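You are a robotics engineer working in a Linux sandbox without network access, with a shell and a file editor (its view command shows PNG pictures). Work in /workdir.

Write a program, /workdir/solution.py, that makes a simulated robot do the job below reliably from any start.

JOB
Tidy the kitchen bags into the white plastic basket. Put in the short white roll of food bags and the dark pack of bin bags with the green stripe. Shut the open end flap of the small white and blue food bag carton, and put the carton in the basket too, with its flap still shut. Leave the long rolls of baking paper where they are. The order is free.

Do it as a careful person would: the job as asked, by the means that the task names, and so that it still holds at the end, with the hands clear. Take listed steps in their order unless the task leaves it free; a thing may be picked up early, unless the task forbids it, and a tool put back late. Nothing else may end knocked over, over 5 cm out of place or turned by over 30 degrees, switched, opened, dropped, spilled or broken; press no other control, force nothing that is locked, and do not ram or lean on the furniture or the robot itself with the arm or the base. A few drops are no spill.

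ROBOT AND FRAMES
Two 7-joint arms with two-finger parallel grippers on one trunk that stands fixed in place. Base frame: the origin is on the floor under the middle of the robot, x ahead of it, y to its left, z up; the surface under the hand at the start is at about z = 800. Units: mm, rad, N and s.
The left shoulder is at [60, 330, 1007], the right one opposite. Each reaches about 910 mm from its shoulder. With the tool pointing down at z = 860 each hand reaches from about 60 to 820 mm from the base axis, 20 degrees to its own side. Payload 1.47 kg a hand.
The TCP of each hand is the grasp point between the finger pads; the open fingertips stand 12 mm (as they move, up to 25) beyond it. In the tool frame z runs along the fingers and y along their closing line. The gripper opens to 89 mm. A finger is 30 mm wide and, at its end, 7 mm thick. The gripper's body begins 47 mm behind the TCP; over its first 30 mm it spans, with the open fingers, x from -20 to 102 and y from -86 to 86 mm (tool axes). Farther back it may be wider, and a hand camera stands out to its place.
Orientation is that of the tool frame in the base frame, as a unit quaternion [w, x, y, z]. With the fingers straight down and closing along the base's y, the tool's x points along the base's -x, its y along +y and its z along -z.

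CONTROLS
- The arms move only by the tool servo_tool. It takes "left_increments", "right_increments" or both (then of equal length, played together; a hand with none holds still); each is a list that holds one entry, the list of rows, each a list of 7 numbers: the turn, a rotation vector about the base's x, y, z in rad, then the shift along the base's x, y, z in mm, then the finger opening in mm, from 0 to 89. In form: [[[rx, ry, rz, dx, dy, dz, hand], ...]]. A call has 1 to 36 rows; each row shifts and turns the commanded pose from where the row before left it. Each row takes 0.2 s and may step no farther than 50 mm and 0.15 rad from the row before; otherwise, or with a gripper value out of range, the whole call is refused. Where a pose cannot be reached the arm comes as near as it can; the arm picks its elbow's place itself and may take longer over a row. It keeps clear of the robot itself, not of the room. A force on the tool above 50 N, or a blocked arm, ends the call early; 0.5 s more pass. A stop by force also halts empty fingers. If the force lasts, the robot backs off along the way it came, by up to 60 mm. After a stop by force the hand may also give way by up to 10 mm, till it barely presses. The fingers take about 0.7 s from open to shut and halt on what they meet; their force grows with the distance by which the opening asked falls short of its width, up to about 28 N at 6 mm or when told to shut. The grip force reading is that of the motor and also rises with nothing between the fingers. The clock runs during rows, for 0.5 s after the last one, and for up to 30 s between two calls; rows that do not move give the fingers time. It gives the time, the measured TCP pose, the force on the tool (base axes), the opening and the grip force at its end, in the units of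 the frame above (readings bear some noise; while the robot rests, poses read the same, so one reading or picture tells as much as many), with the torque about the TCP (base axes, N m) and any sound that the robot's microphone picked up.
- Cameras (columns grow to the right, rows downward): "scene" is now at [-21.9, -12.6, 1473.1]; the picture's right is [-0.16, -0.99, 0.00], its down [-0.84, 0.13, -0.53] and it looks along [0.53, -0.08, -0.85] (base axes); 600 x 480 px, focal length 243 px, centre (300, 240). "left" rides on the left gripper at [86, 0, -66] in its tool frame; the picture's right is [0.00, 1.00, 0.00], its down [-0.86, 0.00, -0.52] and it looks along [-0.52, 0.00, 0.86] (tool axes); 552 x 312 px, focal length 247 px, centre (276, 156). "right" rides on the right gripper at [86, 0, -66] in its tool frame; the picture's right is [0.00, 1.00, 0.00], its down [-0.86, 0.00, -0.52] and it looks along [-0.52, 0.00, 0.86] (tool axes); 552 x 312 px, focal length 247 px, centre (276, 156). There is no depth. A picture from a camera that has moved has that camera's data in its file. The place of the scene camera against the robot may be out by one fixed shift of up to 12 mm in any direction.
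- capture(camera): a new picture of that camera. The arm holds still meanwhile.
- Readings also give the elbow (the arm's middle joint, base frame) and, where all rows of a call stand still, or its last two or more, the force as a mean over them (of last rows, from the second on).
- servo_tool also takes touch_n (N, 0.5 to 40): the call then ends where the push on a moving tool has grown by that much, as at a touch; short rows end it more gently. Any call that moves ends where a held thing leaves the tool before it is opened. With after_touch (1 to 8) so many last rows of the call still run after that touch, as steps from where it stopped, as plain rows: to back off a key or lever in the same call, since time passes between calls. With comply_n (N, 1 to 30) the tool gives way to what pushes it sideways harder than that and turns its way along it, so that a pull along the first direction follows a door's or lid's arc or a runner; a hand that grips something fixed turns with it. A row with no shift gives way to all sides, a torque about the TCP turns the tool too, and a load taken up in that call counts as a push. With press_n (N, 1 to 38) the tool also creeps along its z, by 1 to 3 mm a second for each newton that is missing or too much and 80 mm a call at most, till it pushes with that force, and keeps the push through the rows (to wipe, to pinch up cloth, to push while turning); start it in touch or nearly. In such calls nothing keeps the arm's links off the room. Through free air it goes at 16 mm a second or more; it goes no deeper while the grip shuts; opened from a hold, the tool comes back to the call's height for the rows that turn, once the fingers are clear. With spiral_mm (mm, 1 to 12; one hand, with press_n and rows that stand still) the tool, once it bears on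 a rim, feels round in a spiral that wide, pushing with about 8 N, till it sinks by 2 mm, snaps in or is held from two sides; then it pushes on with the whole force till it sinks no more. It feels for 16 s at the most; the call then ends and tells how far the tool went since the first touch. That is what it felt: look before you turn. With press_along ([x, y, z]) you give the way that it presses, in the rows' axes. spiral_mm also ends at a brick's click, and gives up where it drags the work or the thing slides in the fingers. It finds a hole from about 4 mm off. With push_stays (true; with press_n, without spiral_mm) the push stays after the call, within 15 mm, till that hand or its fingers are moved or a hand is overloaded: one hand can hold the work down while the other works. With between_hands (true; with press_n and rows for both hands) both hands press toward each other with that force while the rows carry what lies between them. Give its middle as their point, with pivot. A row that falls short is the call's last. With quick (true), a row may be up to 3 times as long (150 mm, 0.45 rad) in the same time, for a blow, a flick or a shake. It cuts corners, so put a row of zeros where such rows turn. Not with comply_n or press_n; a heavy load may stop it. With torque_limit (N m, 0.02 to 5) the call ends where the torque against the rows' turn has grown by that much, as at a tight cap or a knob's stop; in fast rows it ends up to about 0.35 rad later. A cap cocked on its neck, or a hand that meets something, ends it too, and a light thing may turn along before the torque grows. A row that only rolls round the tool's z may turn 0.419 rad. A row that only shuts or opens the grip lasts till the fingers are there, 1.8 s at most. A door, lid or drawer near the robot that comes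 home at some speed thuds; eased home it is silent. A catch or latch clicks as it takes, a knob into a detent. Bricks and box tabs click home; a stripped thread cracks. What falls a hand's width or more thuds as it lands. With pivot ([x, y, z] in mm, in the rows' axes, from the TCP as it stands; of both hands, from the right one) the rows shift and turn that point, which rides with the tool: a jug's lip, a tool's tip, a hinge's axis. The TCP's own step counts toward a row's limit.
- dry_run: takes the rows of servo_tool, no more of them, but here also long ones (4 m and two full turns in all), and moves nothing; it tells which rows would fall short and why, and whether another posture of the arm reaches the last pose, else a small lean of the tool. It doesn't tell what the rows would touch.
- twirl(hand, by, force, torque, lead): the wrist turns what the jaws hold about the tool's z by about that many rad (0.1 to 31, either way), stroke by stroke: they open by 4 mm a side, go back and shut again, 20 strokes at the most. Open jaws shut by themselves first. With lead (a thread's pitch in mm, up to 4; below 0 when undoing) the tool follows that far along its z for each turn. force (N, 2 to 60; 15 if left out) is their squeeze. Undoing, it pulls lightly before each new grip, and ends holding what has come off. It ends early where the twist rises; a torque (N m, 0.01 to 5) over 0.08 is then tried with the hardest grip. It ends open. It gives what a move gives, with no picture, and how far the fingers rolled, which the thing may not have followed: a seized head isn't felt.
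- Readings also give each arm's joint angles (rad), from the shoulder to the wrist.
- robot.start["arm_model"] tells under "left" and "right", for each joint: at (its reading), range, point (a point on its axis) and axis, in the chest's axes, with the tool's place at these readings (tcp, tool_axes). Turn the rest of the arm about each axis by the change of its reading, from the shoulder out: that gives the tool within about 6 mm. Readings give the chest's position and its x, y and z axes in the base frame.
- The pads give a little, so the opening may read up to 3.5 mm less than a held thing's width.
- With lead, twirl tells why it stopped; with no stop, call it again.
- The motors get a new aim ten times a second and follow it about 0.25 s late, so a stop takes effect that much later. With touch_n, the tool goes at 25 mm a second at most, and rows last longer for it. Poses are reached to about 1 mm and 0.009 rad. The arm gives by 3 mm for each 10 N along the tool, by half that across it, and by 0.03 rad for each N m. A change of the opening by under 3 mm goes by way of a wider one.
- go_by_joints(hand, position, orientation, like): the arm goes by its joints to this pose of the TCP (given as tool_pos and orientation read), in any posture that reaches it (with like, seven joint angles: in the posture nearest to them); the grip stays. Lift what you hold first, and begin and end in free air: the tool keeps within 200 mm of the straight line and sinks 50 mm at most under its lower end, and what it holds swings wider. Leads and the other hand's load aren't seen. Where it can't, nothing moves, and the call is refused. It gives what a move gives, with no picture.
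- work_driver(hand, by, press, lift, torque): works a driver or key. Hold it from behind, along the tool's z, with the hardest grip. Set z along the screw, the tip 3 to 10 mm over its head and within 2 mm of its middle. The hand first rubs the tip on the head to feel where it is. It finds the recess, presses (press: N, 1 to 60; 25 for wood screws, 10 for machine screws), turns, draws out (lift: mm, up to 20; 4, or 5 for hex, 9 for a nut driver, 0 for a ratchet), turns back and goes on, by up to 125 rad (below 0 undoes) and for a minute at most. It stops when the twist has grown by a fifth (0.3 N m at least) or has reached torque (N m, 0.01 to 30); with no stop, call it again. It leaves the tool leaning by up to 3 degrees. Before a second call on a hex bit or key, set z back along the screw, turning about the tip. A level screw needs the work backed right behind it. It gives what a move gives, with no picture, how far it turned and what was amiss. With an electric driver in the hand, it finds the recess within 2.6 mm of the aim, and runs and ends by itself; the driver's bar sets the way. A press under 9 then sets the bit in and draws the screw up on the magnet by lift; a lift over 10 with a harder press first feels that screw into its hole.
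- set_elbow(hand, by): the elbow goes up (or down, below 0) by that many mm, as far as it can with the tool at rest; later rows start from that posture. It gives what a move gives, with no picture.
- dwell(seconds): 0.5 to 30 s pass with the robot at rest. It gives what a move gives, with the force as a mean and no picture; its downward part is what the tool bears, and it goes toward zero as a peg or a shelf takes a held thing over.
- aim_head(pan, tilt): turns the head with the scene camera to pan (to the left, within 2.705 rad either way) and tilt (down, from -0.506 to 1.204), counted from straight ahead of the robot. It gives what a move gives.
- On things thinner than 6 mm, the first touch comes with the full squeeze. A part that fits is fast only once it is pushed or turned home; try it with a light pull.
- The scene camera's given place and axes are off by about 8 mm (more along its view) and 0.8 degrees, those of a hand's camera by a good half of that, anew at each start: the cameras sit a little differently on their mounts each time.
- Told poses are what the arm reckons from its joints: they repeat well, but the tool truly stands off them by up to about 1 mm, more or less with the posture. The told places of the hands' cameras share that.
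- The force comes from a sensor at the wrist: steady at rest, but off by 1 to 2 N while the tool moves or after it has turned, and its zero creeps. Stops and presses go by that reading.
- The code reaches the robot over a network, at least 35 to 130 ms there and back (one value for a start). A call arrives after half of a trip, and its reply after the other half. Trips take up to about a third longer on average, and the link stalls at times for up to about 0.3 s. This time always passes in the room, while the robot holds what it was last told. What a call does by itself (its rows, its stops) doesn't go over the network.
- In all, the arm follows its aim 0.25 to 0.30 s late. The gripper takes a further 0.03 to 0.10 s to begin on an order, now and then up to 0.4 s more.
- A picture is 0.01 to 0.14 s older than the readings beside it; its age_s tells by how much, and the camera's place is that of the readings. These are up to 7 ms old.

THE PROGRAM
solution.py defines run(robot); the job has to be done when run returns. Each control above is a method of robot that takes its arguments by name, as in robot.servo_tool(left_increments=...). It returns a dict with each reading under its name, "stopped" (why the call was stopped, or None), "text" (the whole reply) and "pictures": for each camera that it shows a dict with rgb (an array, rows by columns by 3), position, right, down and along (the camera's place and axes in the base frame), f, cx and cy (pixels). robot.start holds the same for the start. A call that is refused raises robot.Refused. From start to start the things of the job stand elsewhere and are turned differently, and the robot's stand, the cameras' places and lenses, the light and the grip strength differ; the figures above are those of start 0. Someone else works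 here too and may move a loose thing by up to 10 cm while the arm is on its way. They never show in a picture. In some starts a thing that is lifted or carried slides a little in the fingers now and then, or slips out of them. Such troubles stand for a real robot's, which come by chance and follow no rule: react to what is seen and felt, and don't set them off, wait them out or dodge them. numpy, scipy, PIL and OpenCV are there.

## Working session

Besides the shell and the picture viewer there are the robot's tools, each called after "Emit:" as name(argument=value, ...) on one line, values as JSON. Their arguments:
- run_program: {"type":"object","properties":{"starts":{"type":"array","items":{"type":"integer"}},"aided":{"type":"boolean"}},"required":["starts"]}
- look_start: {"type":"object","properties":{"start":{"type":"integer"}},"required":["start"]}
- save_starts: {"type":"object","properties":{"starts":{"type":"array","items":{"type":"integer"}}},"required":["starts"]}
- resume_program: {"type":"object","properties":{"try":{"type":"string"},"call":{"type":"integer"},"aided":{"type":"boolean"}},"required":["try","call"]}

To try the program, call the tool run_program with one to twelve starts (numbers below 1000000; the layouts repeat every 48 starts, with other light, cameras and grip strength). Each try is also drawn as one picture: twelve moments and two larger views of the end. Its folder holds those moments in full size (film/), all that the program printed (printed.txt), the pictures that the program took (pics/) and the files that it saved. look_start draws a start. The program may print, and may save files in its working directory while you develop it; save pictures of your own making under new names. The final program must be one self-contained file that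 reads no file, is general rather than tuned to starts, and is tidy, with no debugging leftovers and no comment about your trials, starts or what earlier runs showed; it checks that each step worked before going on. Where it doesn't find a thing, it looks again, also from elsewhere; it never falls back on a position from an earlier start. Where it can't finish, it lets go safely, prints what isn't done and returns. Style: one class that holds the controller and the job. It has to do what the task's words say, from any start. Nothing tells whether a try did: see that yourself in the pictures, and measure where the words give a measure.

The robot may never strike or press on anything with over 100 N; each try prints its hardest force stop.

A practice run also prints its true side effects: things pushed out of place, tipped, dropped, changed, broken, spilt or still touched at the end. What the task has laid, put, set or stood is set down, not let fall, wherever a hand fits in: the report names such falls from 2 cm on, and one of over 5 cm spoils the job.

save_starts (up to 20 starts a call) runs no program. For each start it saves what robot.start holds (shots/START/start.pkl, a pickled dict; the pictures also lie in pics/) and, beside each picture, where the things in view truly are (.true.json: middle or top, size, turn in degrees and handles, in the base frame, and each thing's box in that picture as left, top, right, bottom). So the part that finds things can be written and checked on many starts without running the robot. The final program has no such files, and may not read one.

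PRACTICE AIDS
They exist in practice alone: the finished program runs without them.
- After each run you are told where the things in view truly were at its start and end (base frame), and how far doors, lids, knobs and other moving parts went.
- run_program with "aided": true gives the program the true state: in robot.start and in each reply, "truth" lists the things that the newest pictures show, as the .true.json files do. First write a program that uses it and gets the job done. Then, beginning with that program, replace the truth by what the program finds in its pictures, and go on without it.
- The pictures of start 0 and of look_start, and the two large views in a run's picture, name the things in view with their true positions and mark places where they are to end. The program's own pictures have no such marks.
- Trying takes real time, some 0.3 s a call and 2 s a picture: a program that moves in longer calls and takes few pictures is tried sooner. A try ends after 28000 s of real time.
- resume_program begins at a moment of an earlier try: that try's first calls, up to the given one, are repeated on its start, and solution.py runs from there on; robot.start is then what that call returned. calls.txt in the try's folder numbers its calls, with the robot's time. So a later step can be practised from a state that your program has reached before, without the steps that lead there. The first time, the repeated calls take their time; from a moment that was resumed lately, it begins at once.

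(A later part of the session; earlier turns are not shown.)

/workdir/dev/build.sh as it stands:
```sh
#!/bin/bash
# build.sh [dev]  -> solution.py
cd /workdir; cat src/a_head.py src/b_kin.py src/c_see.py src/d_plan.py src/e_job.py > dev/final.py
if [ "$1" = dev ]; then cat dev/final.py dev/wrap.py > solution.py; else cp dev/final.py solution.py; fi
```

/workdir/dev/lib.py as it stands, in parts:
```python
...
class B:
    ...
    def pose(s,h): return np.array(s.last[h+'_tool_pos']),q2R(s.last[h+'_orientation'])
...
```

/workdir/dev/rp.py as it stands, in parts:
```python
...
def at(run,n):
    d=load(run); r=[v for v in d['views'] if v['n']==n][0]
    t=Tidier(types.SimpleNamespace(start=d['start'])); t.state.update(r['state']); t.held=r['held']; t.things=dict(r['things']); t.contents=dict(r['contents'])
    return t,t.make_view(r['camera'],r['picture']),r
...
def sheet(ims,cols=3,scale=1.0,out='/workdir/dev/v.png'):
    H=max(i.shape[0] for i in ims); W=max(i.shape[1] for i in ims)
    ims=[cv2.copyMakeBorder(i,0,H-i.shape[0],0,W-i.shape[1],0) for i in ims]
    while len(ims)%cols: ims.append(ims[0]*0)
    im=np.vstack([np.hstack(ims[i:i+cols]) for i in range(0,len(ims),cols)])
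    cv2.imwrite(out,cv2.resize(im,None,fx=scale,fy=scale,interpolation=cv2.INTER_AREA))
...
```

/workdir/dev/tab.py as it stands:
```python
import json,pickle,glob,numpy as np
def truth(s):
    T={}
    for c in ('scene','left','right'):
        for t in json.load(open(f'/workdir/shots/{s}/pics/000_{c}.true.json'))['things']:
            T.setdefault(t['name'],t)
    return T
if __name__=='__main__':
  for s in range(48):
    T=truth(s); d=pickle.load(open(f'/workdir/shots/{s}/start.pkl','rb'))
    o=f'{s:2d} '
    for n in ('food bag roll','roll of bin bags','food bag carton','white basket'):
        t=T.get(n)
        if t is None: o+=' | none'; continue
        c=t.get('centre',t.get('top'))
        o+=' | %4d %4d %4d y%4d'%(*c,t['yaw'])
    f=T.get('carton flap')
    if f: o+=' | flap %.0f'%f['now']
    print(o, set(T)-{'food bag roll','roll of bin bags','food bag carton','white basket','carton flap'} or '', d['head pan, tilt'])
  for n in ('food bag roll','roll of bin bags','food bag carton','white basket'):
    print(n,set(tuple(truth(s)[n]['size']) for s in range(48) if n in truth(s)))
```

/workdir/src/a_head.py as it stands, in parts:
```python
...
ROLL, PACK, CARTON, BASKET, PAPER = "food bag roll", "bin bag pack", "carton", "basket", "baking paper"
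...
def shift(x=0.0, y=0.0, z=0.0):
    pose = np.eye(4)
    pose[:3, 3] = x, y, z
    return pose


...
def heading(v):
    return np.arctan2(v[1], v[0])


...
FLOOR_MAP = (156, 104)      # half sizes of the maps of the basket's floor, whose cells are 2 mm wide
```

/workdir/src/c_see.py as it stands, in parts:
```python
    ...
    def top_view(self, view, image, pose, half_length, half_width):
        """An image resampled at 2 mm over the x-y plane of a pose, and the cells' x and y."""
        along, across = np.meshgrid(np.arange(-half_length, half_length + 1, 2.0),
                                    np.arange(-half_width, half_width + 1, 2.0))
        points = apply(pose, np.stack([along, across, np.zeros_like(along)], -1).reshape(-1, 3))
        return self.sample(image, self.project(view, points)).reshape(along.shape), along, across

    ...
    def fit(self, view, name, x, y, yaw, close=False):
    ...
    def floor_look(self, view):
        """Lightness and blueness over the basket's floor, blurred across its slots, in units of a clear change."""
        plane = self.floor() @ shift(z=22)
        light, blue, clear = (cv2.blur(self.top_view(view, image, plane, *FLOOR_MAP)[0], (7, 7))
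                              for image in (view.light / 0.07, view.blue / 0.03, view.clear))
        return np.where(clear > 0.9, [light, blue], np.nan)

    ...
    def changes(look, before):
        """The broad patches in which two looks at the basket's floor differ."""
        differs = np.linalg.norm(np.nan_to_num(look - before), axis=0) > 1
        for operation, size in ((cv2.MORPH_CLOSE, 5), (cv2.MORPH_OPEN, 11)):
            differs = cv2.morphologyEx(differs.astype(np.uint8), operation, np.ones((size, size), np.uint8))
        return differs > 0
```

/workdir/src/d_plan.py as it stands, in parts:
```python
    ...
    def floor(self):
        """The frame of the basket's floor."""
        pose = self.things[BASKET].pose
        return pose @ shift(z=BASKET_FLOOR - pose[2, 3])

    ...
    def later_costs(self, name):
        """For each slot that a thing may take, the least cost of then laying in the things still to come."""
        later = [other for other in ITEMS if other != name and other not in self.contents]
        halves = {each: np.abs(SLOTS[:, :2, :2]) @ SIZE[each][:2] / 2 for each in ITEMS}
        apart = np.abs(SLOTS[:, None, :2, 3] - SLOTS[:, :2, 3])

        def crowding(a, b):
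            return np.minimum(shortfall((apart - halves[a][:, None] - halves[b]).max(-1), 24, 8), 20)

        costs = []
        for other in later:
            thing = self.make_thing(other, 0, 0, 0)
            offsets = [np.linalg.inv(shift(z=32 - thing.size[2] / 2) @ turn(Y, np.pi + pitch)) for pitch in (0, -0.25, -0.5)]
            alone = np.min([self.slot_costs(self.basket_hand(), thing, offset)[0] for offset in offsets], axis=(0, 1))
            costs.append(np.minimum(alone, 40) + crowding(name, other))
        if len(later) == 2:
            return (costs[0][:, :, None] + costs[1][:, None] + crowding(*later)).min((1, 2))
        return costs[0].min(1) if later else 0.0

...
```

```bash
cd /workdir; sed -i 's/for pitch in (0, -0.25, -0.5)\]/for pitch in (0, 0.25, 0.5)]/' src/d_plan.py; dev/build.sh dev; export OMP_NUM_THREADS=1 OPENBLAS_NUM_THREADS=1; (python dev/p1.py 'range(0,48,2)' > /tmp/a & python dev/p1.py 'range(1,48,2)' >/tmp/b; wait); sort -n /tmp/a /tmp/b | sed 's/ s0//g; s/ r0//g; s/ c0)/)/g'
```

```text
 0 | R(p10) [-96 0 x r15 c0.4] | R(p0) [42 42 l r15 c1.3] | L(p20 c1)> R(p0) F45/0 [42 -36 l r8 c1.6] 7s
 1 | R(p10) [-96 0 x r15 c0.7] | R(p10 s15 r-10 c1) [42 -48 l r22 c1.2] | L(p20 c1)> R(p10 c1) F45/0 [42 42 l r15 c1.3] 7s
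 2 | R(p10) [-96 0 x r15 c0.4] | R(p0) [42 -42 l r15 c1.3] | R(p0) F45/0 [42 48 l r15 c1.9] 6s
 3 | R(p10) [-96 0 x r15 c0.4] | R(p0 r-10) [42 42 l r15 c1.2] | R(p10 s15 c2) F45/0 [42 -48 l r15 c2.1] 6s
 4 | R(p10) [-96 0 x r15 c0.4] | R(p0) [42 -42 l r15 c1.3] | R(p30 c2) F45/0 [42 42 l r15 c2.1] 6s
 5 | R(p10) [96 0 x r15 c0.4] | R(p0) [-42 42 l r15 c1.3] | R(p30 s-15 c3) F25/90 [-42 -42 l r15 c1.7] 7s
 6 | R(p10) [-96 0 x r15 c0.4] | R(p0) [42 42 l r15 c1.3] | L(p30 s15 c2)> R(p0) F45/0 [42 -48 l r15 c1.9] 6s
 7 | R(p10) [96 0 x r15 c0.4] | R(p20 s15 c1) [-42 42 l r15 c1.4] | R(p40 s35 c4)> R(p0) F45/0 [-42 -36 l r8 c1.6] 5s
 8 | R(p10) [96 0 x r15 c0.4] | R(p0) [-42 -42 l r15 c1.3] | R(p20 s-15 c2) F45/0 [-42 48 l r15 c2.7] 5s
 9 | R(p0 s15) [-96 0 x r15 c0.4] | R(p0) [42 -42 l r15 c1.3] | L(p30 s15 c2)> R(p10 s15 c1) F45/0 [42 48 l r15 c2.1] 7s
10 | L(p10) [-96 0 x r15 c0.4] | L(p0) [42 -42 l r15 c1.3] | L(p0) F45/0 [42 48 l r15 c1.9] 5s
11 | R(p10) [96 0 x r15 c0.4] | R(p0) [-42 42 l r15 c1.3] | R(p20 c2) F45/0 [-42 -42 l r15 c1.6] 5s
12 | R(p10) [96 0 x r15 c0.4] | R(p10 r20 c1) [-42 48 l r15 c0.9] | draw199 R(p30 s-15 c2) F25/90 [-42 -36 l r8 c2.2] 6s
13 | R(p10) [-96 0 x r15 c0.4] | R(p20 s15 c1) [42 -42 l r15 c1.4] | L(p0 c1)> R(p0) F45/0 [42 48 l r15 c1.9] 6s
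14 | R(p10) [96 0 x r15 c0.4] | R(p0) [-42 -42 l r15 c1.3] | R(p-10 s-15 c1) F45/0 [-42 48 l r15 c2.4] 7s
15 | R(p10) [-96 0 x r15 c0.4] | R(p0) [42 -42 l r15 c1.3] | R(p0 s-15 c1) F45/0 [42 48 l r15 c1.9] 5s
16 | R(p10) [-96 0 x r15 c0.7] | R(p10 r20 c1) [42 -48 l r15 c1.0] | L(p0)> R(p10 c1) F45/0 [42 42 l r15 c1.4] 7s
17 | R(p10) [-96 0 x r15 c0.4] | R(p0) [42 42 l r15 c1.3] | L(p0)> R(p10 s15 c1) F45/0 [42 -42 l r15 c1.6] 6s
18 | R(p10) [-96 0 x r15 c0.4] | R(p0) [42 -42 l r15 c1.3] | R(p0) F45/0 [42 48 l r15 c1.9] 7s
19 | R(p10) [-96 0 x r15 c0.4] | R(p10 r10 c1) [42 -42 l r15 c1.2] | R(p20 c2) F45/0 [42 48 l r15 c2.9] 6s
20 | R(p10) [-96 0 x r15 c0.4] | R(p20 s15 r20 c2) [42 -48 l r15 c1.1] | L(p20 s15 c1)> R(p0) F45/0 [42 42 l r15 c1.0] 6s
21 | R(p10) [-96 0 x r15 c0.4] | R(p10 r-20 c1) [42 -48 l r15 c0.9] | L(p-10 c1)> R(p0 s15 c1) F45/0 [42 42 l r15 c1.0] 6s
22 | R(p10) [-96 0 x r15 c0.4] | R(p10) [42 -42 l r15 c1.3] | R(p-10 s-15 c1) F45/0 [42 48 l r15 c2.1] 6s
23 | R(p10) [-96 0 x r15 c0.4] | R(p0 s-15 r10 c1) [42 -42 l r15 c1.2] | L(p30 s35 c4)> R(p0) F45/0 [42 48 l r15 c1.9] 6s
24 | R(p10) [88 0 x r8 c0.7] | R(p10) [16 0 x c3.0] | L(p0)> R(p20 s-15 c1) F45/0 [-72 0 x c1.1] 6s
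25 | R(p10) [96 0 x r15 c0.4] | R(p0) [-42 42 l r15 c1.3] | R(p30 c2) F45/0 [-42 -42 l r15 c2.1] 5s
26 | R(p10) [-96 0 x r15 c0.4] | R(p0) [42 -42 l r15 c1.3] | L(p0)> R(p0) F45/0 [42 48 l r15 c2.2] 5s
27 | R(p10) [-96 0 x r15 c0.4] | R(p0) [42 -42 l r15 c1.3] | R(p-20 s-15 c2) F45/0 [42 48 l r15 c2.9] 6s
28 | R(p10) [-96 0 x r15 c0.4] | R(p0) [42 -42 l r15 c1.3] | draw160 R(p-30 s-35 c4) F45/0 [42 42 l r15 c2.1] 7s
29 | R(p10) [-96 0 x r15 c0.4] | R(p0) [42 42 l r15 c1.3] | L(p0)> R(p0) F45/0 [42 -36 l r8 c1.6] 6s
30 | R(p10) [-96 0 x r15 c0.4] | R(p0) [42 -42 l r15 c1.3] | L(p0)> R(p0) F45/0 [42 48 l r15 c2.2] 7s
31 | R(p10) [-96 0 x r15 c0.7] | R(p10 s15 r-10 c1) [42 48 l r22 c1.2] | L(p-20 c3)> R(p10 s15 c1) F45/0 [42 -42 l r15 c1.0] 7s
32 | R(p10) [-96 0 x r15 c0.4] | R(p0) [42 -42 l r15 c1.3] | R(p0) F45/0 [42 48 l r15 c1.9] 5s
33 | R(p10) [-80 0 x c0.2] | R(p10 s15) [-8 0 x c2.5] | L(p-20 c1)> R(p10 s15 c1) F45/0 [80 0 x r8 c1.3] 6s
34 | R(p10) [-96 0 x r15 c0.4] | R(p0) [42 -42 l r15 c1.3] | R(p-30 s-35 c3) F45/0 [42 48 l r22 c2.9] 5s
35 | R(p10) [96 0 x r15 c0.4] | R(p0) [-42 -42 l r15 c1.3] | R(p20 s-15 c2) F45/0 [-42 48 l r15 c2.9] 5s
36 | R(p10) [-96 0 x r15 c0.4] | R(p0) [42 -42 l r15 c1.3] | draw200 R(p10 s15 c2) F45/0 [42 48 l r15 c2.1] 6s
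37 | R(p10) [-96 0 x r15 c0.4] | R(p0) [42 42 l r15 c1.3] | L(p10 s15 c1)> R(p0) F45/0 [42 -36 l r8 c1.6] 7s
38 | R(p10) [-96 0 x r15 c0.4] | R(p0 r-10 c1) [42 -42 l r15 c1.2] | R(p20 c2) F45/0 [42 48 l r15 c2.9] 7s
39 | R(p10) [96 0 x r15 c0.4] | R(p0 r10) [-42 42 l r15 c1.2] | R(p10 c1) F45/0 [-42 -48 l r15 c2.1] 5s
40 | R(p20) [-88 0 x r8 c0.7] | R(p20 s15 c1) [-16 0 x c2.0] | L(p20 s15 c1)> R(p20 c1) F45/0 [72 0 x c1.7] 6s
41 | R(p10) [96 0 x r15 c0.4] | R(p0) [-42 42 l r15 c1.3] | R(p10 c1) F45/0 [-42 -42 l r15 c1.6] 5s
42 | R(p10) [-96 0 x r15 c0.4] | R(p10 s15) [42 -42 l r15 c1.3] | R(p0) F45/0 [42 48 l r15 c2.2] 5s
43 | R(p10) [96 0 x r15 c0.4] | R(p10 r20 c2) [-42 48 l r15 c0.9] | L(p30 s35 c4)> R(p0) F45/0 [-42 -42 l r15 c0.9] 5s
44 | R(p10) [-96 0 x r15 c0.4] | R(p0) [42 42 l r15 c1.5] | draw160 L(p0)> R(p10 s15 c1) F45/0 [42 -48 l r15 c2.1] 7s
45 | R(p10) [96 0 x r15 c0.7] | R(p10) [-42 42 l r15 c1.4] | R(p10 c1) F45/0 [-42 -42 l r15 c1.8] 5s
46 | R(p10 r-10 c1) [-96 0 x r15 c0.3] | R(p10 s15 r20 c2) [42 48 l r15 c0.9] | L(p20 s15 c1)> R(p10 s15 c1) F45/0 [42 -42 l r15 c0.9] 5s
47 | R(p10) [-96 0 x r15 c0.8] | R(p10 r-20 c3) [42 48 l r22 c1.3] | R(p40 s-15 c5) F25/0 [42 -36 l r15 c1.6] 5s
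```

Emit:
run_program(starts=[0,2,12,40], aided=true)

```text
start 0: the program ran to its end; ended at 471 s after 241 calls; force stops 0; side effects: carton broken; picture: runs/015_start0/film.png
truly, at the start (base frame, mm): food bag roll middle [429.0, 203.0, 820.0], turned -101.0 degrees; white basket top [599.0, -350.0, 804.0], turned 157.0 degrees; carton flap middle [692.0, 265.0, 857.0], turned to 99.2 degrees (shut 0.0, open 170.0); food bag carton middle [806.0, 226.0, 826.0], turned 161.0 degrees; roll of bin bags middle [240.0, 117.0, 826.0], turned 69.0 degrees
truly, at the end (base frame, mm): food bag roll middle [510.0, -308.0, 825.0], turned 67.0 degrees; white basket top [599.0, -350.0, 804.0], turned 157.0 degrees; carton flap middle [611.0, 93.0, 841.0], turned to 65.1 degrees (shut 0.0, open 170.0); food bag carton middle [492.0, 91.0, 826.0], turned 1.0 degrees; roll of bin bags middle [690.0, -385.0, 830.0], turned 66.0 degrees
truly, parts that move: carton flap turns from 0 (shut) to 170 (open) degrees: 99.2 at the start, 65.1 to 99.2 on the way, 65.1 at the end; rear dust tab turns from 0 (shut) to 150 (open) degrees: 0 at the start, 0 to 0 on the way, 0 at the end; front dust tab turns from 0 (shut) to 150 (open) degrees: 0 at the start, 0 to 0 on the way, 0 at the end; kitchen scale tare button slides from 0 (shut) to 2 (open) mm: -0 at the start, -0 to -0 on the way, -0 at the end; second drawer slides from 0 (shut) to 595 (open) mm: 0 at the start, 0 to 0 on the way, 0 at the end; top drawer slides from 0 (shut) to 595 (open) mm: 0 at the start, 0 to 0 on the way, 0 at the end; end cupboard door turns from 0 (shut) to 108 (open) degrees: 0 at the start, 0 to 0 on the way, 0 at the end
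Setback 24 the food bag roll slipped from the fingers
Setback 97 the carton slipped from the fingers
Setback 126 no grip on the carton
Setback 142 no grip on the carton
Setback 158 no grip on the carton
Setback 174 no grip on the carton
Setback 190 no grip on the carton
Setback 206 no grip on the carton
Setback 222 no grip on the carton
Setback 238 no grip on the carton
Not done: the carton is not in the basket.
Not done: the carton's flap is not shut.

start 2: the program ran to its end; ended at 162 s after 83 calls; force stops 0; side effects: none; picture: runs/015_start2/film.png
truly, at the start (base frame, mm): food bag roll middle [423.0, -22.0, 820.0], turned 58.0 degrees; white basket top [522.0, -380.0, 804.0], turned -178.0 degrees; carton flap middle [574.0, -99.0, 857.0], turned to 99.2 degrees (shut 0.0, open 170.0); food bag carton middle [569.0, 22.0, 826.0], turned -88.0 degrees; roll of bin bags middle [312.0, 202.0, 826.0], turned 33.0 degrees; white basket middle [522.0, -380.0, 857.0], turned -178.0 degrees; front dust tab middle [552.0, -70.0, 827.0], turned to 0.0 degrees (shut 0.0, open 150.0)
truly, at the end (base frame, mm): food bag roll middle [431.0, -385.0, 825.0], turned 92.0 degrees; white basket top [522.0, -380.0, 804.0], turned -178.0 degrees; food bag carton middle [523.0, -382.0, 830.0], turned 92.0 degrees; roll of bin bags middle [615.0, -371.0, 830.0], turned -88.0 degrees
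truly, parts that move: carton flap turns from 0 (shut) to 170 (open) degrees: 99.2 at the start, -0 to 99.2 on the way, 0 at the end; front dust tab turns from 0 (shut) to 150 (open) degrees: 0 at the start, 0 to 0 on the way, 0 at the end; top drawer slides from 0 (shut) to 595 (open) mm: 0 at the start, 0 to 0 on the way, 0 at the end; second drawer slides from 0 (shut) to 595 (open) mm: 0 at the start, 0 to 0 on the way, 0 at the end; end cupboard door turns from 0 (shut) to 108 (open) degrees: 0 at the start, 0 to 0 on the way, 0 at the end; kitchen scale tare button slides from 0 (shut) to 2 (open) mm: -0 at the start, -0 to -0 on the way, -0 at the end

start 12: the program ran to its end; ended at 258 s after 135 calls; force stops 0; side effects: carton broken; picture: runs/015_start12/film.png
truly, at the start (base frame, mm): food bag roll middle [469.0, 91.0, 820.0], turned -174.0 degrees; white basket top [599.0, -316.0, 804.0], turned 158.0 degrees; carton flap middle [827.0, -8.0, 857.0], turned to 99.2 degrees (shut 0.0, open 170.0); food bag carton middle [856.0, 109.0, 826.0], turned -104.0 degrees; roll of bin bags middle [276.0, 396.0, 826.0], turned -33.0 degrees; white basket middle [599.0, -316.0, 857.0], turned 158.0 degrees
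truly, at the end (base frame, mm): food bag roll middle [509.0, -282.0, 825.0], turned 67.0 degrees; white basket top [599.0, -316.0, 804.0], turned 158.0 degrees; carton flap middle [656.0, -445.0, 883.0], turned to 156.4 degrees (shut 0.0, open 170.0); food bag carton middle [700.0, -350.0, 830.0], turned -115.0 degrees; roll of bin bags middle [329.0, 344.0, 825.0], turned -36.0 degrees
truly, parts that move: carton flap turns from 0 (shut) to 170 (open) degrees: 99.2 at the start, 64.9 to 156.4 on the way, 156.4 at the end; second drawer slides from 0 (shut) to 595 (open) mm: 0 at the start, 0 to 0 on the way, 0 at the end; third drawer slides from 0 (shut) to 595 (open) mm: 0 at the start, 0 to 0 on the way, 0 at the end; end cupboard door turns from 0 (shut) to 108 (open) degrees: 0 at the start, 0 to 0 on the way, 0 at the end; kitchen scale tare button slides from 0 (shut) to 2 (open) mm: -0 at the start, -0 to -0 on the way, -0 at the end; top drawer slides from 0 (shut) to 595 (open) mm: 0 at the start, 0 to 0 on the way, 0 at the end
Setback 41 the bin bag pack slipped from the fingers
Setback 60 the bin bag pack slipped from the fingers
Setback 98 the carton slipped from the fingers

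start 40: the program ran to its end; ended at 231 s after 113 calls; force stops 0; side effects: carton broken; picture: runs/015_start40/film.png
truly, at the start (base frame, mm): food bag roll middle [450.0, -23.0, 820.0], turned -24.0 degrees; carton flap middle [689.0, 73.0, 857.0], turned to 99.2 degrees (shut 0.0, open 170.0); food bag carton middle [787.0, 144.0, 826.0], turned -144.0 degrees; roll of bin bags middle [403.0, 177.0, 826.0], turned 85.0 degrees; front dust tab middle [701.0, 108.0, 827.0], turned to 0.0 degrees (shut 0.0, open 150.0)
truly, at the end (base frame, mm): food bag roll middle [835.0, -357.0, 824.0], turned 0.0 degrees; carton flap middle [737.0, -268.0, 828.0], turned to 0.0 degrees (shut 0.0, open 170.0); food bag carton middle [830.0, -268.0, 830.0], turned 180.0 degrees; roll of bin bags middle [832.0, -175.0, 830.0], turned 0.0 degrees
truly, parts that move: carton flap turns from 0 (shut) to 170 (open) degrees: 99.2 at the start, -0 to 99.2 on the way, 0 at the end; front dust tab turns from 0 (shut) to 150 (open) degrees: 0 at the start, 0 to 0 on the way, 0 at the end; second drawer slides from 0 (shut) to 595 (open) mm: 0 at the start, 0 to 0 on the way, 0 at the end; rear dust tab turns from 0 (shut) to 150 (open) degrees: 0 at the start, 0 to 0.2 on the way, 0.2 at the end; kitchen scale tare button slides from 0 (shut) to 2 (open) mm: -0 at the start, -0 to -0 on the way, -0 at the end; top drawer slides from 0 (shut) to 595 (open) mm: 0 at the start, 0 to 0 on the way, 0 at the end
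Setback 58 the carton slipped from the fingers
```

```bash
cd /workdir; sed -n '/tidy carton/,$p' runs/015_start0/log.txt | head -40 | cut -c1-150; sed -n '92,100p' runs/015_start0/calls.log | cut -c1-230; echo; sed -n '54,60p' runs/015_start40/calls.log | cut -c1-230; echo;  sed -n '94,100p' runs/015_start12/calls.log | cut -c1-230
```

```text
[ 70  131]  tidy carton
[ 70  131]   pick_up carton
[ 70  131]      grip left cost 0.9 kind (20, 0) roll 0 open 89 direct False cpu 0.1
[ 75  140]      close left carton (812,223) y161 sc 0.85 seen 1.00 z1.05 h[0, 0, 1]  | err [6.0, -3.0] dyaw 0.4
[ 77  143]    take  
[ 79  148]     heard crack
[ 80  149]   put_on_counter
[ 85  162]      set_down at [272.0, -364.0] l tilt 0 height 2.8
[ 89  167]  tidy carton
[ 89  167]   pick_up carton
[ 89  167]      grip left cost 0.5 kind (0, 0) roll 0 open 89 direct False cpu 0.3
[ 91  169]      close left carton (495,91) y1 sc 0.94 seen 1.00 z0.98 h[0, 0, 1]  | err [-0.0, -1.0] dyaw 0.6
[ 93  171]    take  
[ 96  178]     heard thud
[ 96  178]   put_on_counter
[ 97  179]  SETBACK the carton slipped from the fingers
[ 97  179]  tidy carton
[103  191]     close right basket (595,-350) y157 sc 0.97 seen 0.77 z1.00  | err [-4.0, 0.0] dyaw -0.2
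[103  191]     arrival carton False False 
[108  196]     found carton (519,96) y-180 sc 0.86 seen 1.00 z0.98 hNone  | err [27.0, 5.0] dyaw -0.9
[108  196]   pick_up carton
[108  196]      grip right cost 0.6 kind (10, 0) roll 0 open 89 direct True cpu 1.0
[112  207]      close right carton (489,87) y-179 sc 0.74 seen 1.00 z0.91 hNone  | err [-3.0, -4.0] dyaw -0.1
[112  207]      grip right cost 0.6 kind (10, 0) roll 0 open 89 direct True cpu 1.2
[114  215]      close right carton (491,93) y1 sc 0.81 seen 1.00 z0.91 h[0, 0, 1]  | err [-1.0, 2.0] dyaw -0.4
[114  215]      grip right cost 0.6 kind (10, 0) roll 0 open 89 direct True cpu 1.1
[116  221]      close right carton (491,87) y1 sc 0.76 seen 1.00 z0.92 hNone  | err [-1.0, -4.0] dyaw -0.1
[116  221]      grip right cost 0.6 kind (10, 0) roll 0 open 89 direct True cpu 1.0
[118  224]      close right carton (504,88) y1 sc 0.84 seen 1.00 z1.02 hNone SIDE  | err [12.0, -3.0] dyaw -0.2
[118  224]      grip right cost 0.1 kind (10, 0) roll 0 open 89.0 direct True cpu 0.6
[120  226]      close right carton (489,87) y1 sc 0.76 seen 1.00 z0.91 hNone  | err [-3.0, -4.0] dyaw -0.1
[120  226]      grip right cost 0.6 kind (10, 0) roll 0 open 89 direct True cpu 1.2
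[122  233]      close right carton (491,93) y1 sc 0.81 seen 1.00 z0.91 h[0, 0, 1]  | err [-1.0, 2.0] dyaw -0.4
[122  233]      grip right cost 0.6 kind (10, 0) roll 0 open 89 direct True cpu 1.1
[124  239]      close right carton (491,87) y1 sc 0.76 seen 1.00 z0.92 hNone  | err [-1.0, -4.0] dyaw -0.1
[124  239]      grip right cost 0.6 kind (10, 0) roll 0 open 89 direct True cpu 1.2
[126  243]      close right carton (504,87) y1 sc 0.84 seen 1.00 z1.02 hNone SIDE  | err [12.0, -4.0] dyaw -0.2
[126  243]  SETBACK no grip on the carton
[126  243]  tidy carton
[126  243]   pick_up carton
92 171.4 servo_tool   left pos [495.2, 91.1, 891.2] w 89.0 gf 0.1 F [-0.1, -0.1, 0.1] T [0.02, -0.01, 0.0] q [0.53, 0.17, -0.03, 2.06, 0.01, 0.9, -2.64]  
93 171.4 capture left    
94 174.4 servo_tool  {'touch_n': 6} left pos [494.5, 90.7, 835.8] w 89.0 gf 0.1 F [0.2, -0.1, 0.2] T [0.02, 0.03, 0.0] q [0.52, 0.27, -0.02, 2.11, 0.0, 0.77, -2.63]  
95 176.2 servo_tool   left pos [494.7, 90.6, 836.3] w 54.4 gf 25.3 F [0.0, 0.0, 0.5] T [0.0, 0.01, 0.0] q [0.52, 0.26, -0.02, 2.11, 0.0, 0.77, -2.63]  
96 178.0 servo_tool   left pos [494.2, 90.8, 985.7] w 54.1 gf 0.0 F [0.0, 0.0, -0.2] T [0.0, 0.0, 0.0] q [0.5, 0.08, 0.0, 1.9, -0.0, 1.17, -2.62]  thud
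97 179.2 go_by_joints   left pos [494.3, 90.6, 985.8] w 0.0 gf 20.4 F [0.1, -0.1, -0.2] T [0.02, 0.01, 0.0] q [0.5, 0.08, 0.0, 1.9, -0.0, 1.17, -2.58] stopped (left hand): the held thing left the tool; the commanded pose is now th
98 180.6 servo_tool   left pos [494.3, 90.5, 985.7] w 89.0 gf 0.1 F [0.1, -0.2, -0.1] T [0.02, 0.02, 0.0] q [0.5, 0.08, 0.0, 1.9, -0.0, 1.17, -2.58]  
99 183.5 go_by_joints   left pos [329.9, 330.4, 1200.0] w 89.0 gf 0.2 F [0.3, 0.1, 0.4] T [-0.03, 0.02, 0.0] q [-0.01, -0.58, 0.0, 1.88, 0.0, 1.84, -0.77]  
100 186.4 go_by_joints   left pos [173.8, 574.9, 1200.1] w 89.0 gf 0.0 F [0.0, -0.2, 0.2] T [0.03, -0.01, 0.0] q [-1.11, -0.57, -0.02, 1.88, -0.01, 1.84, 1.06]  

54 115.9 servo_tool   left pos [784.3, 140.0, 989.9] w 58.0 gf 18.6 F [0.1, -0.1, -0.2] T [0.02, 0.02, 0.02] q [0.38, 0.84, -0.01, 0.88, -0.46, 1.16, 1.13]  
55 117.6 go_by_joints   left pos [730.5, 96.8, 1017.2] w 58.0 gf 19.0 F [0.0, -0.2, -0.1] T [0.04, 0.02, 0.01] q [0.4, 0.69, -0.01, 1.0, -0.2, 1.21, 0.49]  
56 119.2 go_by_joints   left pos [675.9, 50.0, 1022.5] w 58.0 gf 18.7 F [-0.4, -0.1, -0.1] T [0.02, -0.03, 0.02] q [0.41, 0.56, -0.0, 1.18, 0.05, 1.19, -0.13]  
57 121.5 go_by_joints   left pos [576.5, -18.4, 990.7] w 58.0 gf 19.9 F [0.2, -0.2, -0.4] T [0.04, 0.03, 0.0] q [0.42, 0.34, 0.04, 1.66, 0.56, 0.98, -1.39]  
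58 126.0 servo_tool  {'touch_n': 4} left pos [577.1, -18.6, 903.3] w 0.0 gf 18.0 F [0.0, -0.4, -0.3] T [0.05, -0.02, -0.01] q [0.4, 0.43, 0.08, 1.76, 0.62, 0.8, -1.52] stopped in row 11 (left hand): the held thing left the tool; t
59 127.5 servo_tool   left pos [577.6, -18.4, 977.7] w 0.0 gf 18.0 F [0.0, -0.2, -0.2] T [0.0, -0.02, -0.01] q [0.4, 0.35, 0.07, 1.67, 0.56, 0.95, -1.41]  
60 129.2 servo_tool   left pos [577.5, -18.3, 977.6] w 88.7 gf 0.1 F [-0.2, -0.2, -0.2] T [0.02, -0.04, 0.02] q [0.4, 0.35, 0.07, 1.67, 0.56, 0.95, -1.41]  

94 177.1 servo_tool  {'touch_n': 6} left pos [505.9, 49.0, 835.5] w 88.8 gf 0.0 F [0.3, 0.0, 0.0] T [-0.01, 0.05, -0.01] q [0.55, 0.35, 0.01, 1.98, -0.0, 0.81, -2.58]  
95 178.9 servo_tool   left pos [505.7, 49.1, 836.3] w 57.7 gf 25.1 F [0.0, 0.1, 0.5] T [0.01, 0.06, -0.01] q [0.55, 0.35, 0.01, 1.98, -0.01, 0.81, -2.58]  crack
96 180.8 servo_tool   left pos [505.7, 48.6, 985.0] w 57.7 gf 24.9 F [0.2, 0.1, -0.7] T [-0.01, 0.03, 0.0] q [0.53, 0.18, 0.04, 1.77, -0.01, 1.2, -2.58]  
97 181.9 go_by_joints   left pos [520.6, 54.7, 986.5] w 57.7 gf 25.3 F [-0.2, 0.0, -0.5] T [0.0, -0.03, -0.01] q [0.51, 0.21, 0.03, 1.72, -0.01, 1.21, -2.6]  
98 185.5 servo_tool  {'touch_n': 4} left pos [521.3, 54.5, 917.7] w 0.0 gf 21.0 F [0.1, -0.5, -0.2] T [0.08, 0.01, 0.0] q [0.5, 0.27, 0.04, 1.85, -0.01, 1.03, -2.59] stopped in row 9 (left hand): the held thing left the tool; the 
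99 186.8 servo_tool   left pos [520.8, 55.3, 971.7] w 0.0 gf 20.8 F [0.1, 0.2, -0.2] T [-0.03, 0.01, -0.01] q [0.5, 0.22, 0.05, 1.75, -0.01, 1.17, -2.59]  
100 188.5 servo_tool   left pos [521.0, 55.2, 971.9] w 88.4 gf 0.1 F [0.2, 0.1, 0.1] T [-0.02, 0.04, -0.01] q [0.5, 0.22, 0.05, 1.75, -0.01, 1.17, -2.59]  
```

```bash
cd /workdir; cat runs/015_start2/log.txt | cut -c1-140; grep -n " w 6[0-9]\| w 5[0-9]\| w 4[0-9]" runs/015_start2/calls.log | cut -c1-150 | tail -12
```

```text
[  0    0]  tidy food bag roll
[ 18   38]     found carton (548,12) y-88 sc 1.00 seen 1.00 z1.01 h[0, 0, 1]  | err [-21.0, -10.0] dyaw 0.3
[ 18   38]     found roll (405,-31) y59 sc 1.00 seen 1.00 z1.01  | err [-18.0, -9.0] dyaw 0.7
[ 18   38]     found pack (304,214) y33 sc 1.00 seen 1.00 z1.00  | err [-8.0, 12.0] dyaw 0.0
[ 18   38]     found paper (701,264) y-0 sc 0.89 seen 0.81 z1.02 
[ 18   38]     found basket (528,-380) y2 sc 1.00 seen 0.88 z1.02  | err [6.0, 0.0] dyaw -0.1
[ 20   41]     close right basket (523,-378) y2 sc 0.92 seen 0.87 z1.01  | err [1.0, 2.0] dyaw -0.1
[ 20   41]   pick_up food bag roll
[ 20   41]      grip right cost 0.1 kind (10, 0) roll 0 open 76.0 direct True cpu 0.9
[ 22   45]      close right roll (429,-20) y58 sc 1.00 seen 1.00 z1.04  | err [6.0, 2.0] dyaw 0.2
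[ 24   46]    take  
[ 27   53]   put_in_basket
[ 31   64]      set_down at [-96.0, 0.0] x tilt 15 height 0.2
[ 37   70]     close right basket (523,-378) y2 sc 0.94 seen 0.83 z1.02  | err [1.0, 2.0] dyaw -0.1
[ 37   70]     arrival food bag roll True True share 2.65
[ 37   70]  tidy bin bag pack
[ 37   70]   pick_up bin bag pack
[ 37   70]      grip right cost 0.1 kind (10, 0) roll 0 open 88.0 direct True cpu 2.8
[ 40   79]      close right pack (315,203) y33 sc 1.00 seen 1.00 z1.00  | err [3.0, 1.0] dyaw 0.0
[ 42   80]    take  
[ 45   87]   put_in_basket
[ 49   99]      set_down at [88.0, -0.0] x tilt 8 height 0.1
[ 55  107]     close right basket (523,-378) y2 sc 0.93 seen 0.84 z1.02  | err [1.0, 2.0] dyaw -0.1
[ 55  107]     arrival bin bag pack True True share 1.80
[ 55  107]  tidy carton
[ 55  107]   pick_up carton
[ 55  107]      grip right cost 0.6 kind (10, 0) roll 0 open 89 direct True cpu 1.3
[ 57  112]      close right carton (569,18) y-88 sc 0.99 seen 1.00 z1.02 h[0, 0, 1]  | err [0.0, -4.0] dyaw 0.3
[ 59  114]    take  
[ 62  120]   shut_flap
[ 69  137]    heard click
[ 72  144]   put_in_basket
[ 76  154]      set_down at [-0.0, -0.0] x tilt 0 height 1.0
[ 82  160]     close right basket (523,-378) y2 sc 0.94 seen 0.84 z1.02  | err [1.0, 2.0] dyaw -0.1
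[ 82  160]     arrival carton True True share 1.81
[ 83  162]  END cpu 18
49:49 99.1 servo_tool  {'touch_n': 2.5} right pos [610.4, -374.4, 835.6] w 49.5 gf 25.8 F [0.0, -0.3, -1.9] T [0.04, 0.01, 0.01] q [-0.16, 0.37, 0.02,
50:50 100.2 servo_tool   right pos [610.6, -375.4, 835.8] w 60.5 gf 0.1 F [0.4, -0.1, 0.3] T [0.0, 0.02, 0.0] q [-0.16, 0.37, 0.02, 1.99, 0.29, 0.69, 
51:51 101.2 servo_tool   right pos [605.6, -381.7, 869.5] w 60.5 gf 0.1 F [-0.1, 0.1, -0.2] T [0.0, -0.01, -0.01] q [-0.17, 0.3, 0.01, 1.98, 0.27, 0.7
52:52 102.7 servo_tool   right pos [604.5, -381.3, 980.3] w 60.5 gf 0.0 F [-0.2, -0.3, -0.3] T [0.05, -0.03, -0.01] q [-0.17, 0.17, 0.0, 1.83, 0.22, 1
61:61 118.0 servo_tool   right pos [569.5, 18.5, 839.1] w 60.5 gf 23.1 F [-0.1, -0.1, 0.3] T [0.05, -0.05, -0.02] q [0.52, 0.57, 0.04, 1.67, 0.17, 0.8
62:62 119.7 servo_tool   right pos [569.7, 18.7, 987.0] w 60.5 gf 23.7 F [0.3, 0.2, -0.8] T [-0.01, 0.04, 0.02] q [0.5, 0.43, 0.06, 1.44, 0.14, 1.18, 
63:63 121.9 go_by_joints   right pos [531.8, 19.5, 1001.4] w 60.5 gf 23.9 F [-0.2, -0.1, -0.4] T [0.01, -0.06, 0.02] q [0.61, 0.32, 0.04, 1.55, -0.02,
64:64 123.9 go_by_joints   right pos [497.0, 16.2, 988.5] w 60.5 gf 23.4 F [-0.2, 0.0, -0.1] T [0.0, -0.06, 0.01] q [0.78, 0.22, -0.05, 1.74, -0.16, 1
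73:73 145.3 go_by_joints   right pos [514.7, -198.5, 994.7] w 60.5 gf 23.8 F [-0.3, -0.3, -0.1] T [0.03, -0.05, 0.02] q [0.57, -0.04, -0.22, 2.03, -0.
74:74 146.7 go_by_joints   right pos [522.9, -377.5, 987.6] w 60.5 gf 23.7 F [-0.3, -0.3, -0.2] T [0.04, -0.04, 0.01] q [-0.01, -0.04, -0.01, 2.04, -0
75:75 151.5 servo_tool  {'touch_n': 4} right pos [523.3, -378.3, 882.8] w 60.5 gf 22.9 F [0.0, 0.0, -0.3] T [0.0, 0.0, 0.0] q [-0.01, 0.09, -0.03, 2.2
76:76 154.1 servo_tool  {'touch_n': 2.5} right pos [523.2, -378.2, 843.1] w 60.5 gf 23.6 F [0.3, 0.3, 0.4] T [-0.12, 0.06, 0.02] q [-0.01, 0.16, -0.03
```

```bash
cd /workdir; grep -n "crack\|thud" runs/015_start*/calls.log | cut -c1-170; grep -n "arrival\|SETBACK\|NOT BELOW\|set_down\|close.*basket" runs/015_start12/log.txt runs/015_start40/log.txt runs/015_start0/log.txt | cut -d/ -f2- | sed 's/log.txt:[0-9]*://' | cut -c1-140 | head -48
cat > solution.py <<'EOF'
import numpy as np
def run(robot):
    def op(w,n=1):
        r=robot.servo_tool(left_increments=[[[0,0,0,0,0,0,w]]*n]); print(w,n,r['clock'],r['left_grip_width'],r['left_gripper_force'],r.get('heard'))
    for w in (70,66,63,70,62,70,61,70,60,70,59,70,58,70,57):
        op(w)
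        if w<64: op(w,3)
EOF
```

```text
runs/015_start0/calls.log:79:79 147.5 servo_tool   left pos [811.8, 223.0, 841.8] w 57.0 gf 22.4 F [-0.7, -0.4, 3.2] T [0.12, 0.01, 0.02] q [0.12, 0.93, 0.01, 1.13, 0.09,
runs/015_start0/calls.log:96:96 178.0 servo_tool   left pos [494.2, 90.8, 985.7] w 54.1 gf 0.0 F [0.0, 0.0, -0.2] T [0.0, 0.0, 0.0] q [0.5, 0.08, 0.0, 1.9, -0.0, 1.17, -2
runs/015_start12/calls.log:95:95 178.9 servo_tool   left pos [505.7, 49.1, 836.3] w 57.7 gf 25.1 F [0.0, 0.1, 0.5] T [0.01, 0.06, -0.01] q [0.55, 0.35, 0.01, 1.98, -0.01,
runs/015_start40/calls.log:53:53 113.8 servo_tool   left pos [783.6, 139.6, 839.3] w 58.0 gf 19.2 F [0.1, -0.5, 0.6] T [0.03, 0.04, 0.02] q [0.38, 0.94, -0.04, 1.13, -0.5
015_start12/[  8   21]     close right basket (598,-318) y158 sc 0.99 seen 0.79 z1.00  | err [-1.0, -2.0] dyaw 0.4
015_start12/[ 20   48]      set_down at [96.0, 0.0] x tilt 15 height 6.7
015_start12/[ 26   55]     close right basket (598,-317) y158 sc 0.99 seen 0.78 z1.00  | err [-1.0, -1.0] dyaw 0.4
015_start12/[ 26   55]     arrival food bag roll True True share 2.26
015_start12/[ 31   65]      NOT BELOW  | err [-28.0, 59.0] dyaw 3.0
015_start12/[ 41   82]  SETBACK the bin bag pack slipped from the fingers
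015_start12/[ 45   87]     close right basket (597,-317) y158 sc 0.98 seen 0.77 z1.00  | err [-2.0, -1.0] dyaw 0.4
015_start12/[ 45   87]     arrival bin bag pack False False 
015_start12/[ 60  112]  SETBACK the bin bag pack slipped from the fingers
015_start12/[ 64  117]     close right basket (598,-317) y158 sc 0.99 seen 0.78 z1.00  | err [-1.0, -1.0] dyaw 0.4
015_start12/[ 64  117]     arrival bin bag pack False True share 0.18
015_start12/[ 85  166]      set_down at [208.0, -318.0] l tilt 0 height 7.9
015_start12/[ 98  186]  SETBACK the carton slipped from the fingers
015_start12/[105  199]     close right basket (598,-317) y158 sc 0.99 seen 0.78 z1.00  | err [-1.0, -1.0] dyaw 0.4
015_start12/[105  199]     arrival carton False False 
015_start12/[127  247]      set_down at [-104.0, -0.0] x tilt 15 height 1.6
015_start12/[133  254]     close right basket (598,-318) y158 sc 0.99 seen 0.77 z1.00  | err [-1.0, -2.0] dyaw 0.5
015_start12/[133  254]     arrival carton True True share 1.26
015_start40/[  8   22]     close right basket (841,-277) y90 sc 1.00 seen 0.87 z1.00  | err [-0.0, 2.0] dyaw 0.1
015_start40/[ 20   50]      set_down at [-80.0, -0.0] x tilt 0 height -0.3
015_start40/[ 26   57]     close right basket (841,-277) y90 sc 1.00 seen 0.90 z1.00  | err [-0.0, 2.0] dyaw 0.1
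015_start40/[ 26   57]     arrival food bag roll True True share 2.31
015_start40/[ 38   86]      set_down at [96.0, -0.0] x tilt 15 height 11.5
015_start40/[ 44   94]     close right basket (840,-277) y90 sc 0.90 seen 0.90 z1.00  | err [-1.0, 2.0] dyaw 0.0
015_start40/[ 44   94]     arrival bin bag pack True True share 1.96
015_start40/[ 58  126]  SETBACK the carton slipped from the fingers
015_start40/[ 66  139]     close right basket (841,-277) y90 sc 0.90 seen 0.90 z1.00  | err [-0.0, 2.0] dyaw 0.1
015_start40/[ 66  139]     arrival carton False False 
015_start40/[105  218]      set_down at [8.0, 0.0] x tilt 0 height 17.6
015_start40/[111  225]     close right basket (835,-277) y90 sc 0.81 seen 0.92 z1.00  | err [-0.0, 2.0] dyaw 0.2
015_start40/[111  225]     arrival carton True True share 1.54
015_start0/[  9   23]     close right basket (595,-350) y157 sc 0.97 seen 0.77 z1.00  | err [-4.0, 0.0] dyaw -0.2
015_start0/[ 14   31]      NOT BELOW  | err [20.0, 69.0] dyaw 0.0
015_start0/[ 24   48]  SETBACK the food bag roll slipped from the fingers
015_start0/[ 28   55]     close right basket (595,-350) y157 sc 0.96 seen 0.78 z1.00  | err [-4.0, -0.0] dyaw -0.2
015_start0/[ 28   55]     arrival food bag roll False False 
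015_start0/[ 46   91]      set_down at [96.0, 0.0] x tilt 15 height 0.4
015_start0/[ 52   98]     close right basket (595,-350) y157 sc 0.96 seen 0.77 z1.00  | err [-4.0, 0.0] dyaw -0.3
015_start0/[ 52   98]     arrival food bag roll True True share 2.49
015_start0/[ 64  125]      set_down at [-96.0, -0.0] x tilt 15 height 8.0
015_start0/[ 70  131]     close right basket (595,-350) y157 sc 0.96 seen 0.78 z1.00  | err [-4.0, -0.0] dyaw -0.2
015_start0/[ 70  131]     arrival bin bag pack True True share 1.85
015_start0/[ 85  162]      set_down at [272.0, -364.0] l tilt 0 height 2.8
015_start0/[ 97  179]  SETBACK the carton slipped from the fingers
015_start0/[103  191]     close right basket (595,-350) y157 sc 0.97 seen 0.77 z1.00  | err [-4.0, 0.0] dyaw -0.2
015_start0/[103  191]     arrival carton False False 
015_start0/[126  243]  SETBACK no grip on the carton
015_start0/[142  272]  SETBACK no grip on the carton
```

Emit:
resume_program(try="runs/015_start0", call=78, aided=true)

```text
start 0: the program ran to its end; ended at 172 s after 22 calls; force stops 0; side effects: carton is still touched; picture: runs/016_start0/film.png
truly, at the start (base frame, mm): food bag roll middle [429.0, 203.0, 820.0], turned -101.0 degrees; white basket top [599.0, -350.0, 804.0], turned 157.0 degrees; carton flap middle [692.0, 265.0, 857.0], turned to 99.2 degrees (shut 0.0, open 170.0); food bag carton middle [806.0, 226.0, 826.0], turned 161.0 degrees; roll of bin bags middle [240.0, 117.0, 826.0], turned 69.0 degrees
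truly, at the end (base frame, mm): food bag roll middle [510.0, -308.0, 825.0], turned 67.0 degrees; white basket top [599.0, -350.0, 804.0], turned 157.0 degrees; carton flap middle [692.0, 265.0, 857.0], turned to 98.8 degrees (shut 0.0, open 170.0); food bag carton middle [807.0, 226.0, 826.0], turned 161.0 degrees; roll of bin bags middle [690.0, -385.0, 830.0], turned 66.0 degrees; rear dust tab middle [714.0, 235.0, 827.0], turned to 0.0 degrees (shut 0.0, open 150.0); unwrapped baking paper roll middle [665.0, 396.0, 825.0], turned 0.0 degrees; kitchen scale middle [760.0, 561.0, 809.0], turned -87.0 degrees; top drawer middle [512.0, 245.0, 675.0], slid to 0.0 (shut 0.0, open 595.0); second drawer middle [512.0, 245.0, 539.0], slid to 0.0 (shut 0.0, open 595.0)
truly, parts that move: carton flap turns from 0 (shut) to 170 (open) degrees: 99.2 at the start, 98.8 to 99.2 on the way, 98.8 at the end; rear dust tab turns from 0 (shut) to 150 (open) degrees: 0 at the start, 0 to 0 on the way, 0 at the end; kitchen scale tare button slides from 0 (shut) to 2 (open) mm: -0 at the start, -0 to -0 on the way, -0 at the end; second drawer slides from 0 (shut) to 595 (open) mm: 0 at the start, 0 to 0 on the way, 0 at the end; end cupboard door turns from 0 (shut) to 108 (open) degrees: 0 at the start, 0 to 0 on the way, 0 at the end; top drawer slides from 0 (shut) to 595 (open) mm: 0 at the start, 0 to 0 on the way, 0 at the end
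70 1 147.0 70.1 0.0 None
66 1 147.8 65.9 0.0 None
63 1 149.2 64.0 1.6 None
63 3 150.4 63.7 1.6 None
70 1 151.5 69.4 0.0 None
62 1 152.5 63.7 4.6 None
62 3 153.8 63.7 3.8 None
70 1 154.8 70.1 0.0 None
61 1 156.1 63.4 8.1 None
61 3 157.3 63.4 7.9 None
70 1 158.3 70.4 0.1 None
60 1 159.5 62.7 10.7 None
60 3 160.8 62.7 10.3 None
70 1 161.8 70.4 0.0 None
59 1 163.1 62.7 13.8 None
59 3 164.3 62.7 14.1 None
70 1 165.4 70.1 0.1 None
58 1 167.0 62.4 14.8 None
58 3 168.2 62.4 15.2 None
70 1 169.3 69.4 0.0 None
57 1 170.9 61.1 14.8 None
57 3 172.1 61.1 14.9 None
```

```bash
cd /workdir/dev; cat > x.py <<'EOF'
from rp import *
rows=[]
for run,ns in (('015_start12',(8,26,45,64,133)),('015_start2',(20,37,55,82,82)),('015_start40',(8,26,44,66,111))):
    ims=[];F=[]
    for n in ns:
        t,v,r=at(run,n); b=t.things[BASKET]; b=t.fit(v,BASKET,*b.pose[:2,3],heading(b.pose[:,0])); t.things[BASKET]=b
        f=t.floor_look(v); F.append(f); d=np.nan_to_num(f-F[0])
        rgb=np.stack([t.top_view(v,r['picture']['rgb'][...,k].astype(float),t.floor()@shift(z=22),*FLOOR_MAP)[0] for k in (2,1,0)],-1).astype(np.uint8)
        g=lambda x: cv2.cvtColor(np.clip(x*255,0,255).astype(np.uint8),8)
        ims.append(np.vstack([np.hstack([rgb,g(t.changes(f,F[0])*1.)]),np.hstack([g(.5+d[0]/6),g(.5+d[1]/6)])]))
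    rows+=ims
sheet(rows,5,.95)
EOF
python x.py
```

```text
Traceback (most recent call last):
  File "/workdir/dev/x.py", line 6, in <module>
    t,v,r=at(run,n); b=t.things[BASKET]; b=t.fit(v,BASKET,*b.pose[:2,3],heading(b.pose[:,0])); t.things[BASKET]=b
          ~~^^^^^^^
  File "/workdir/dev/rp.py", line 13, in at
    t=Tidier(types.SimpleNamespace(start=d['start'])); t.state.update(r['state']); t.held=r['held']; t.things=dict(r['things']); t.contents=dict(r['contents'])
                                                                                                                                            ~~~~^^^^^^^^^^^^^^^
ValueError: dictionary update sequence element #0 has length 13; 2 is required
```

View /workdir/dev/v.png

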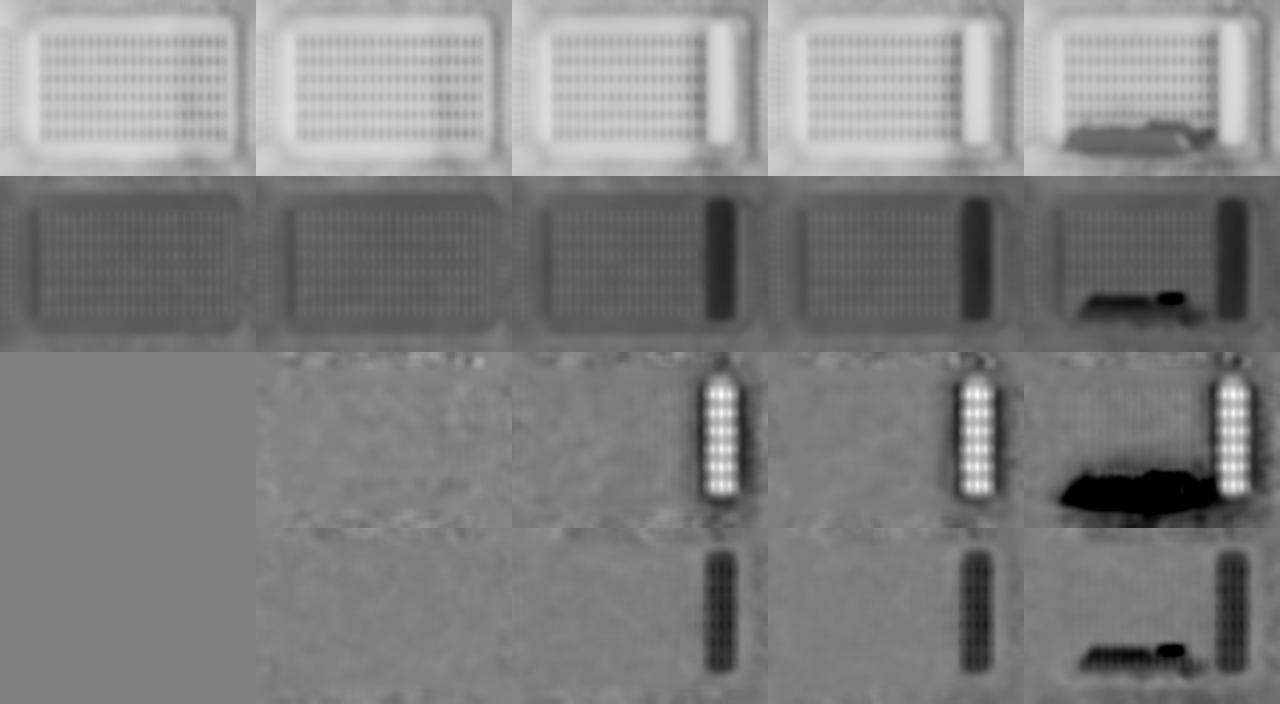

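```bash
cd /workdir/dev; sed -i "s/t.contents=dict(r\['contents'\])/t.contents=list(r['contents'])/" rp.py; python x.py && echo ok
```

```text
ok
```

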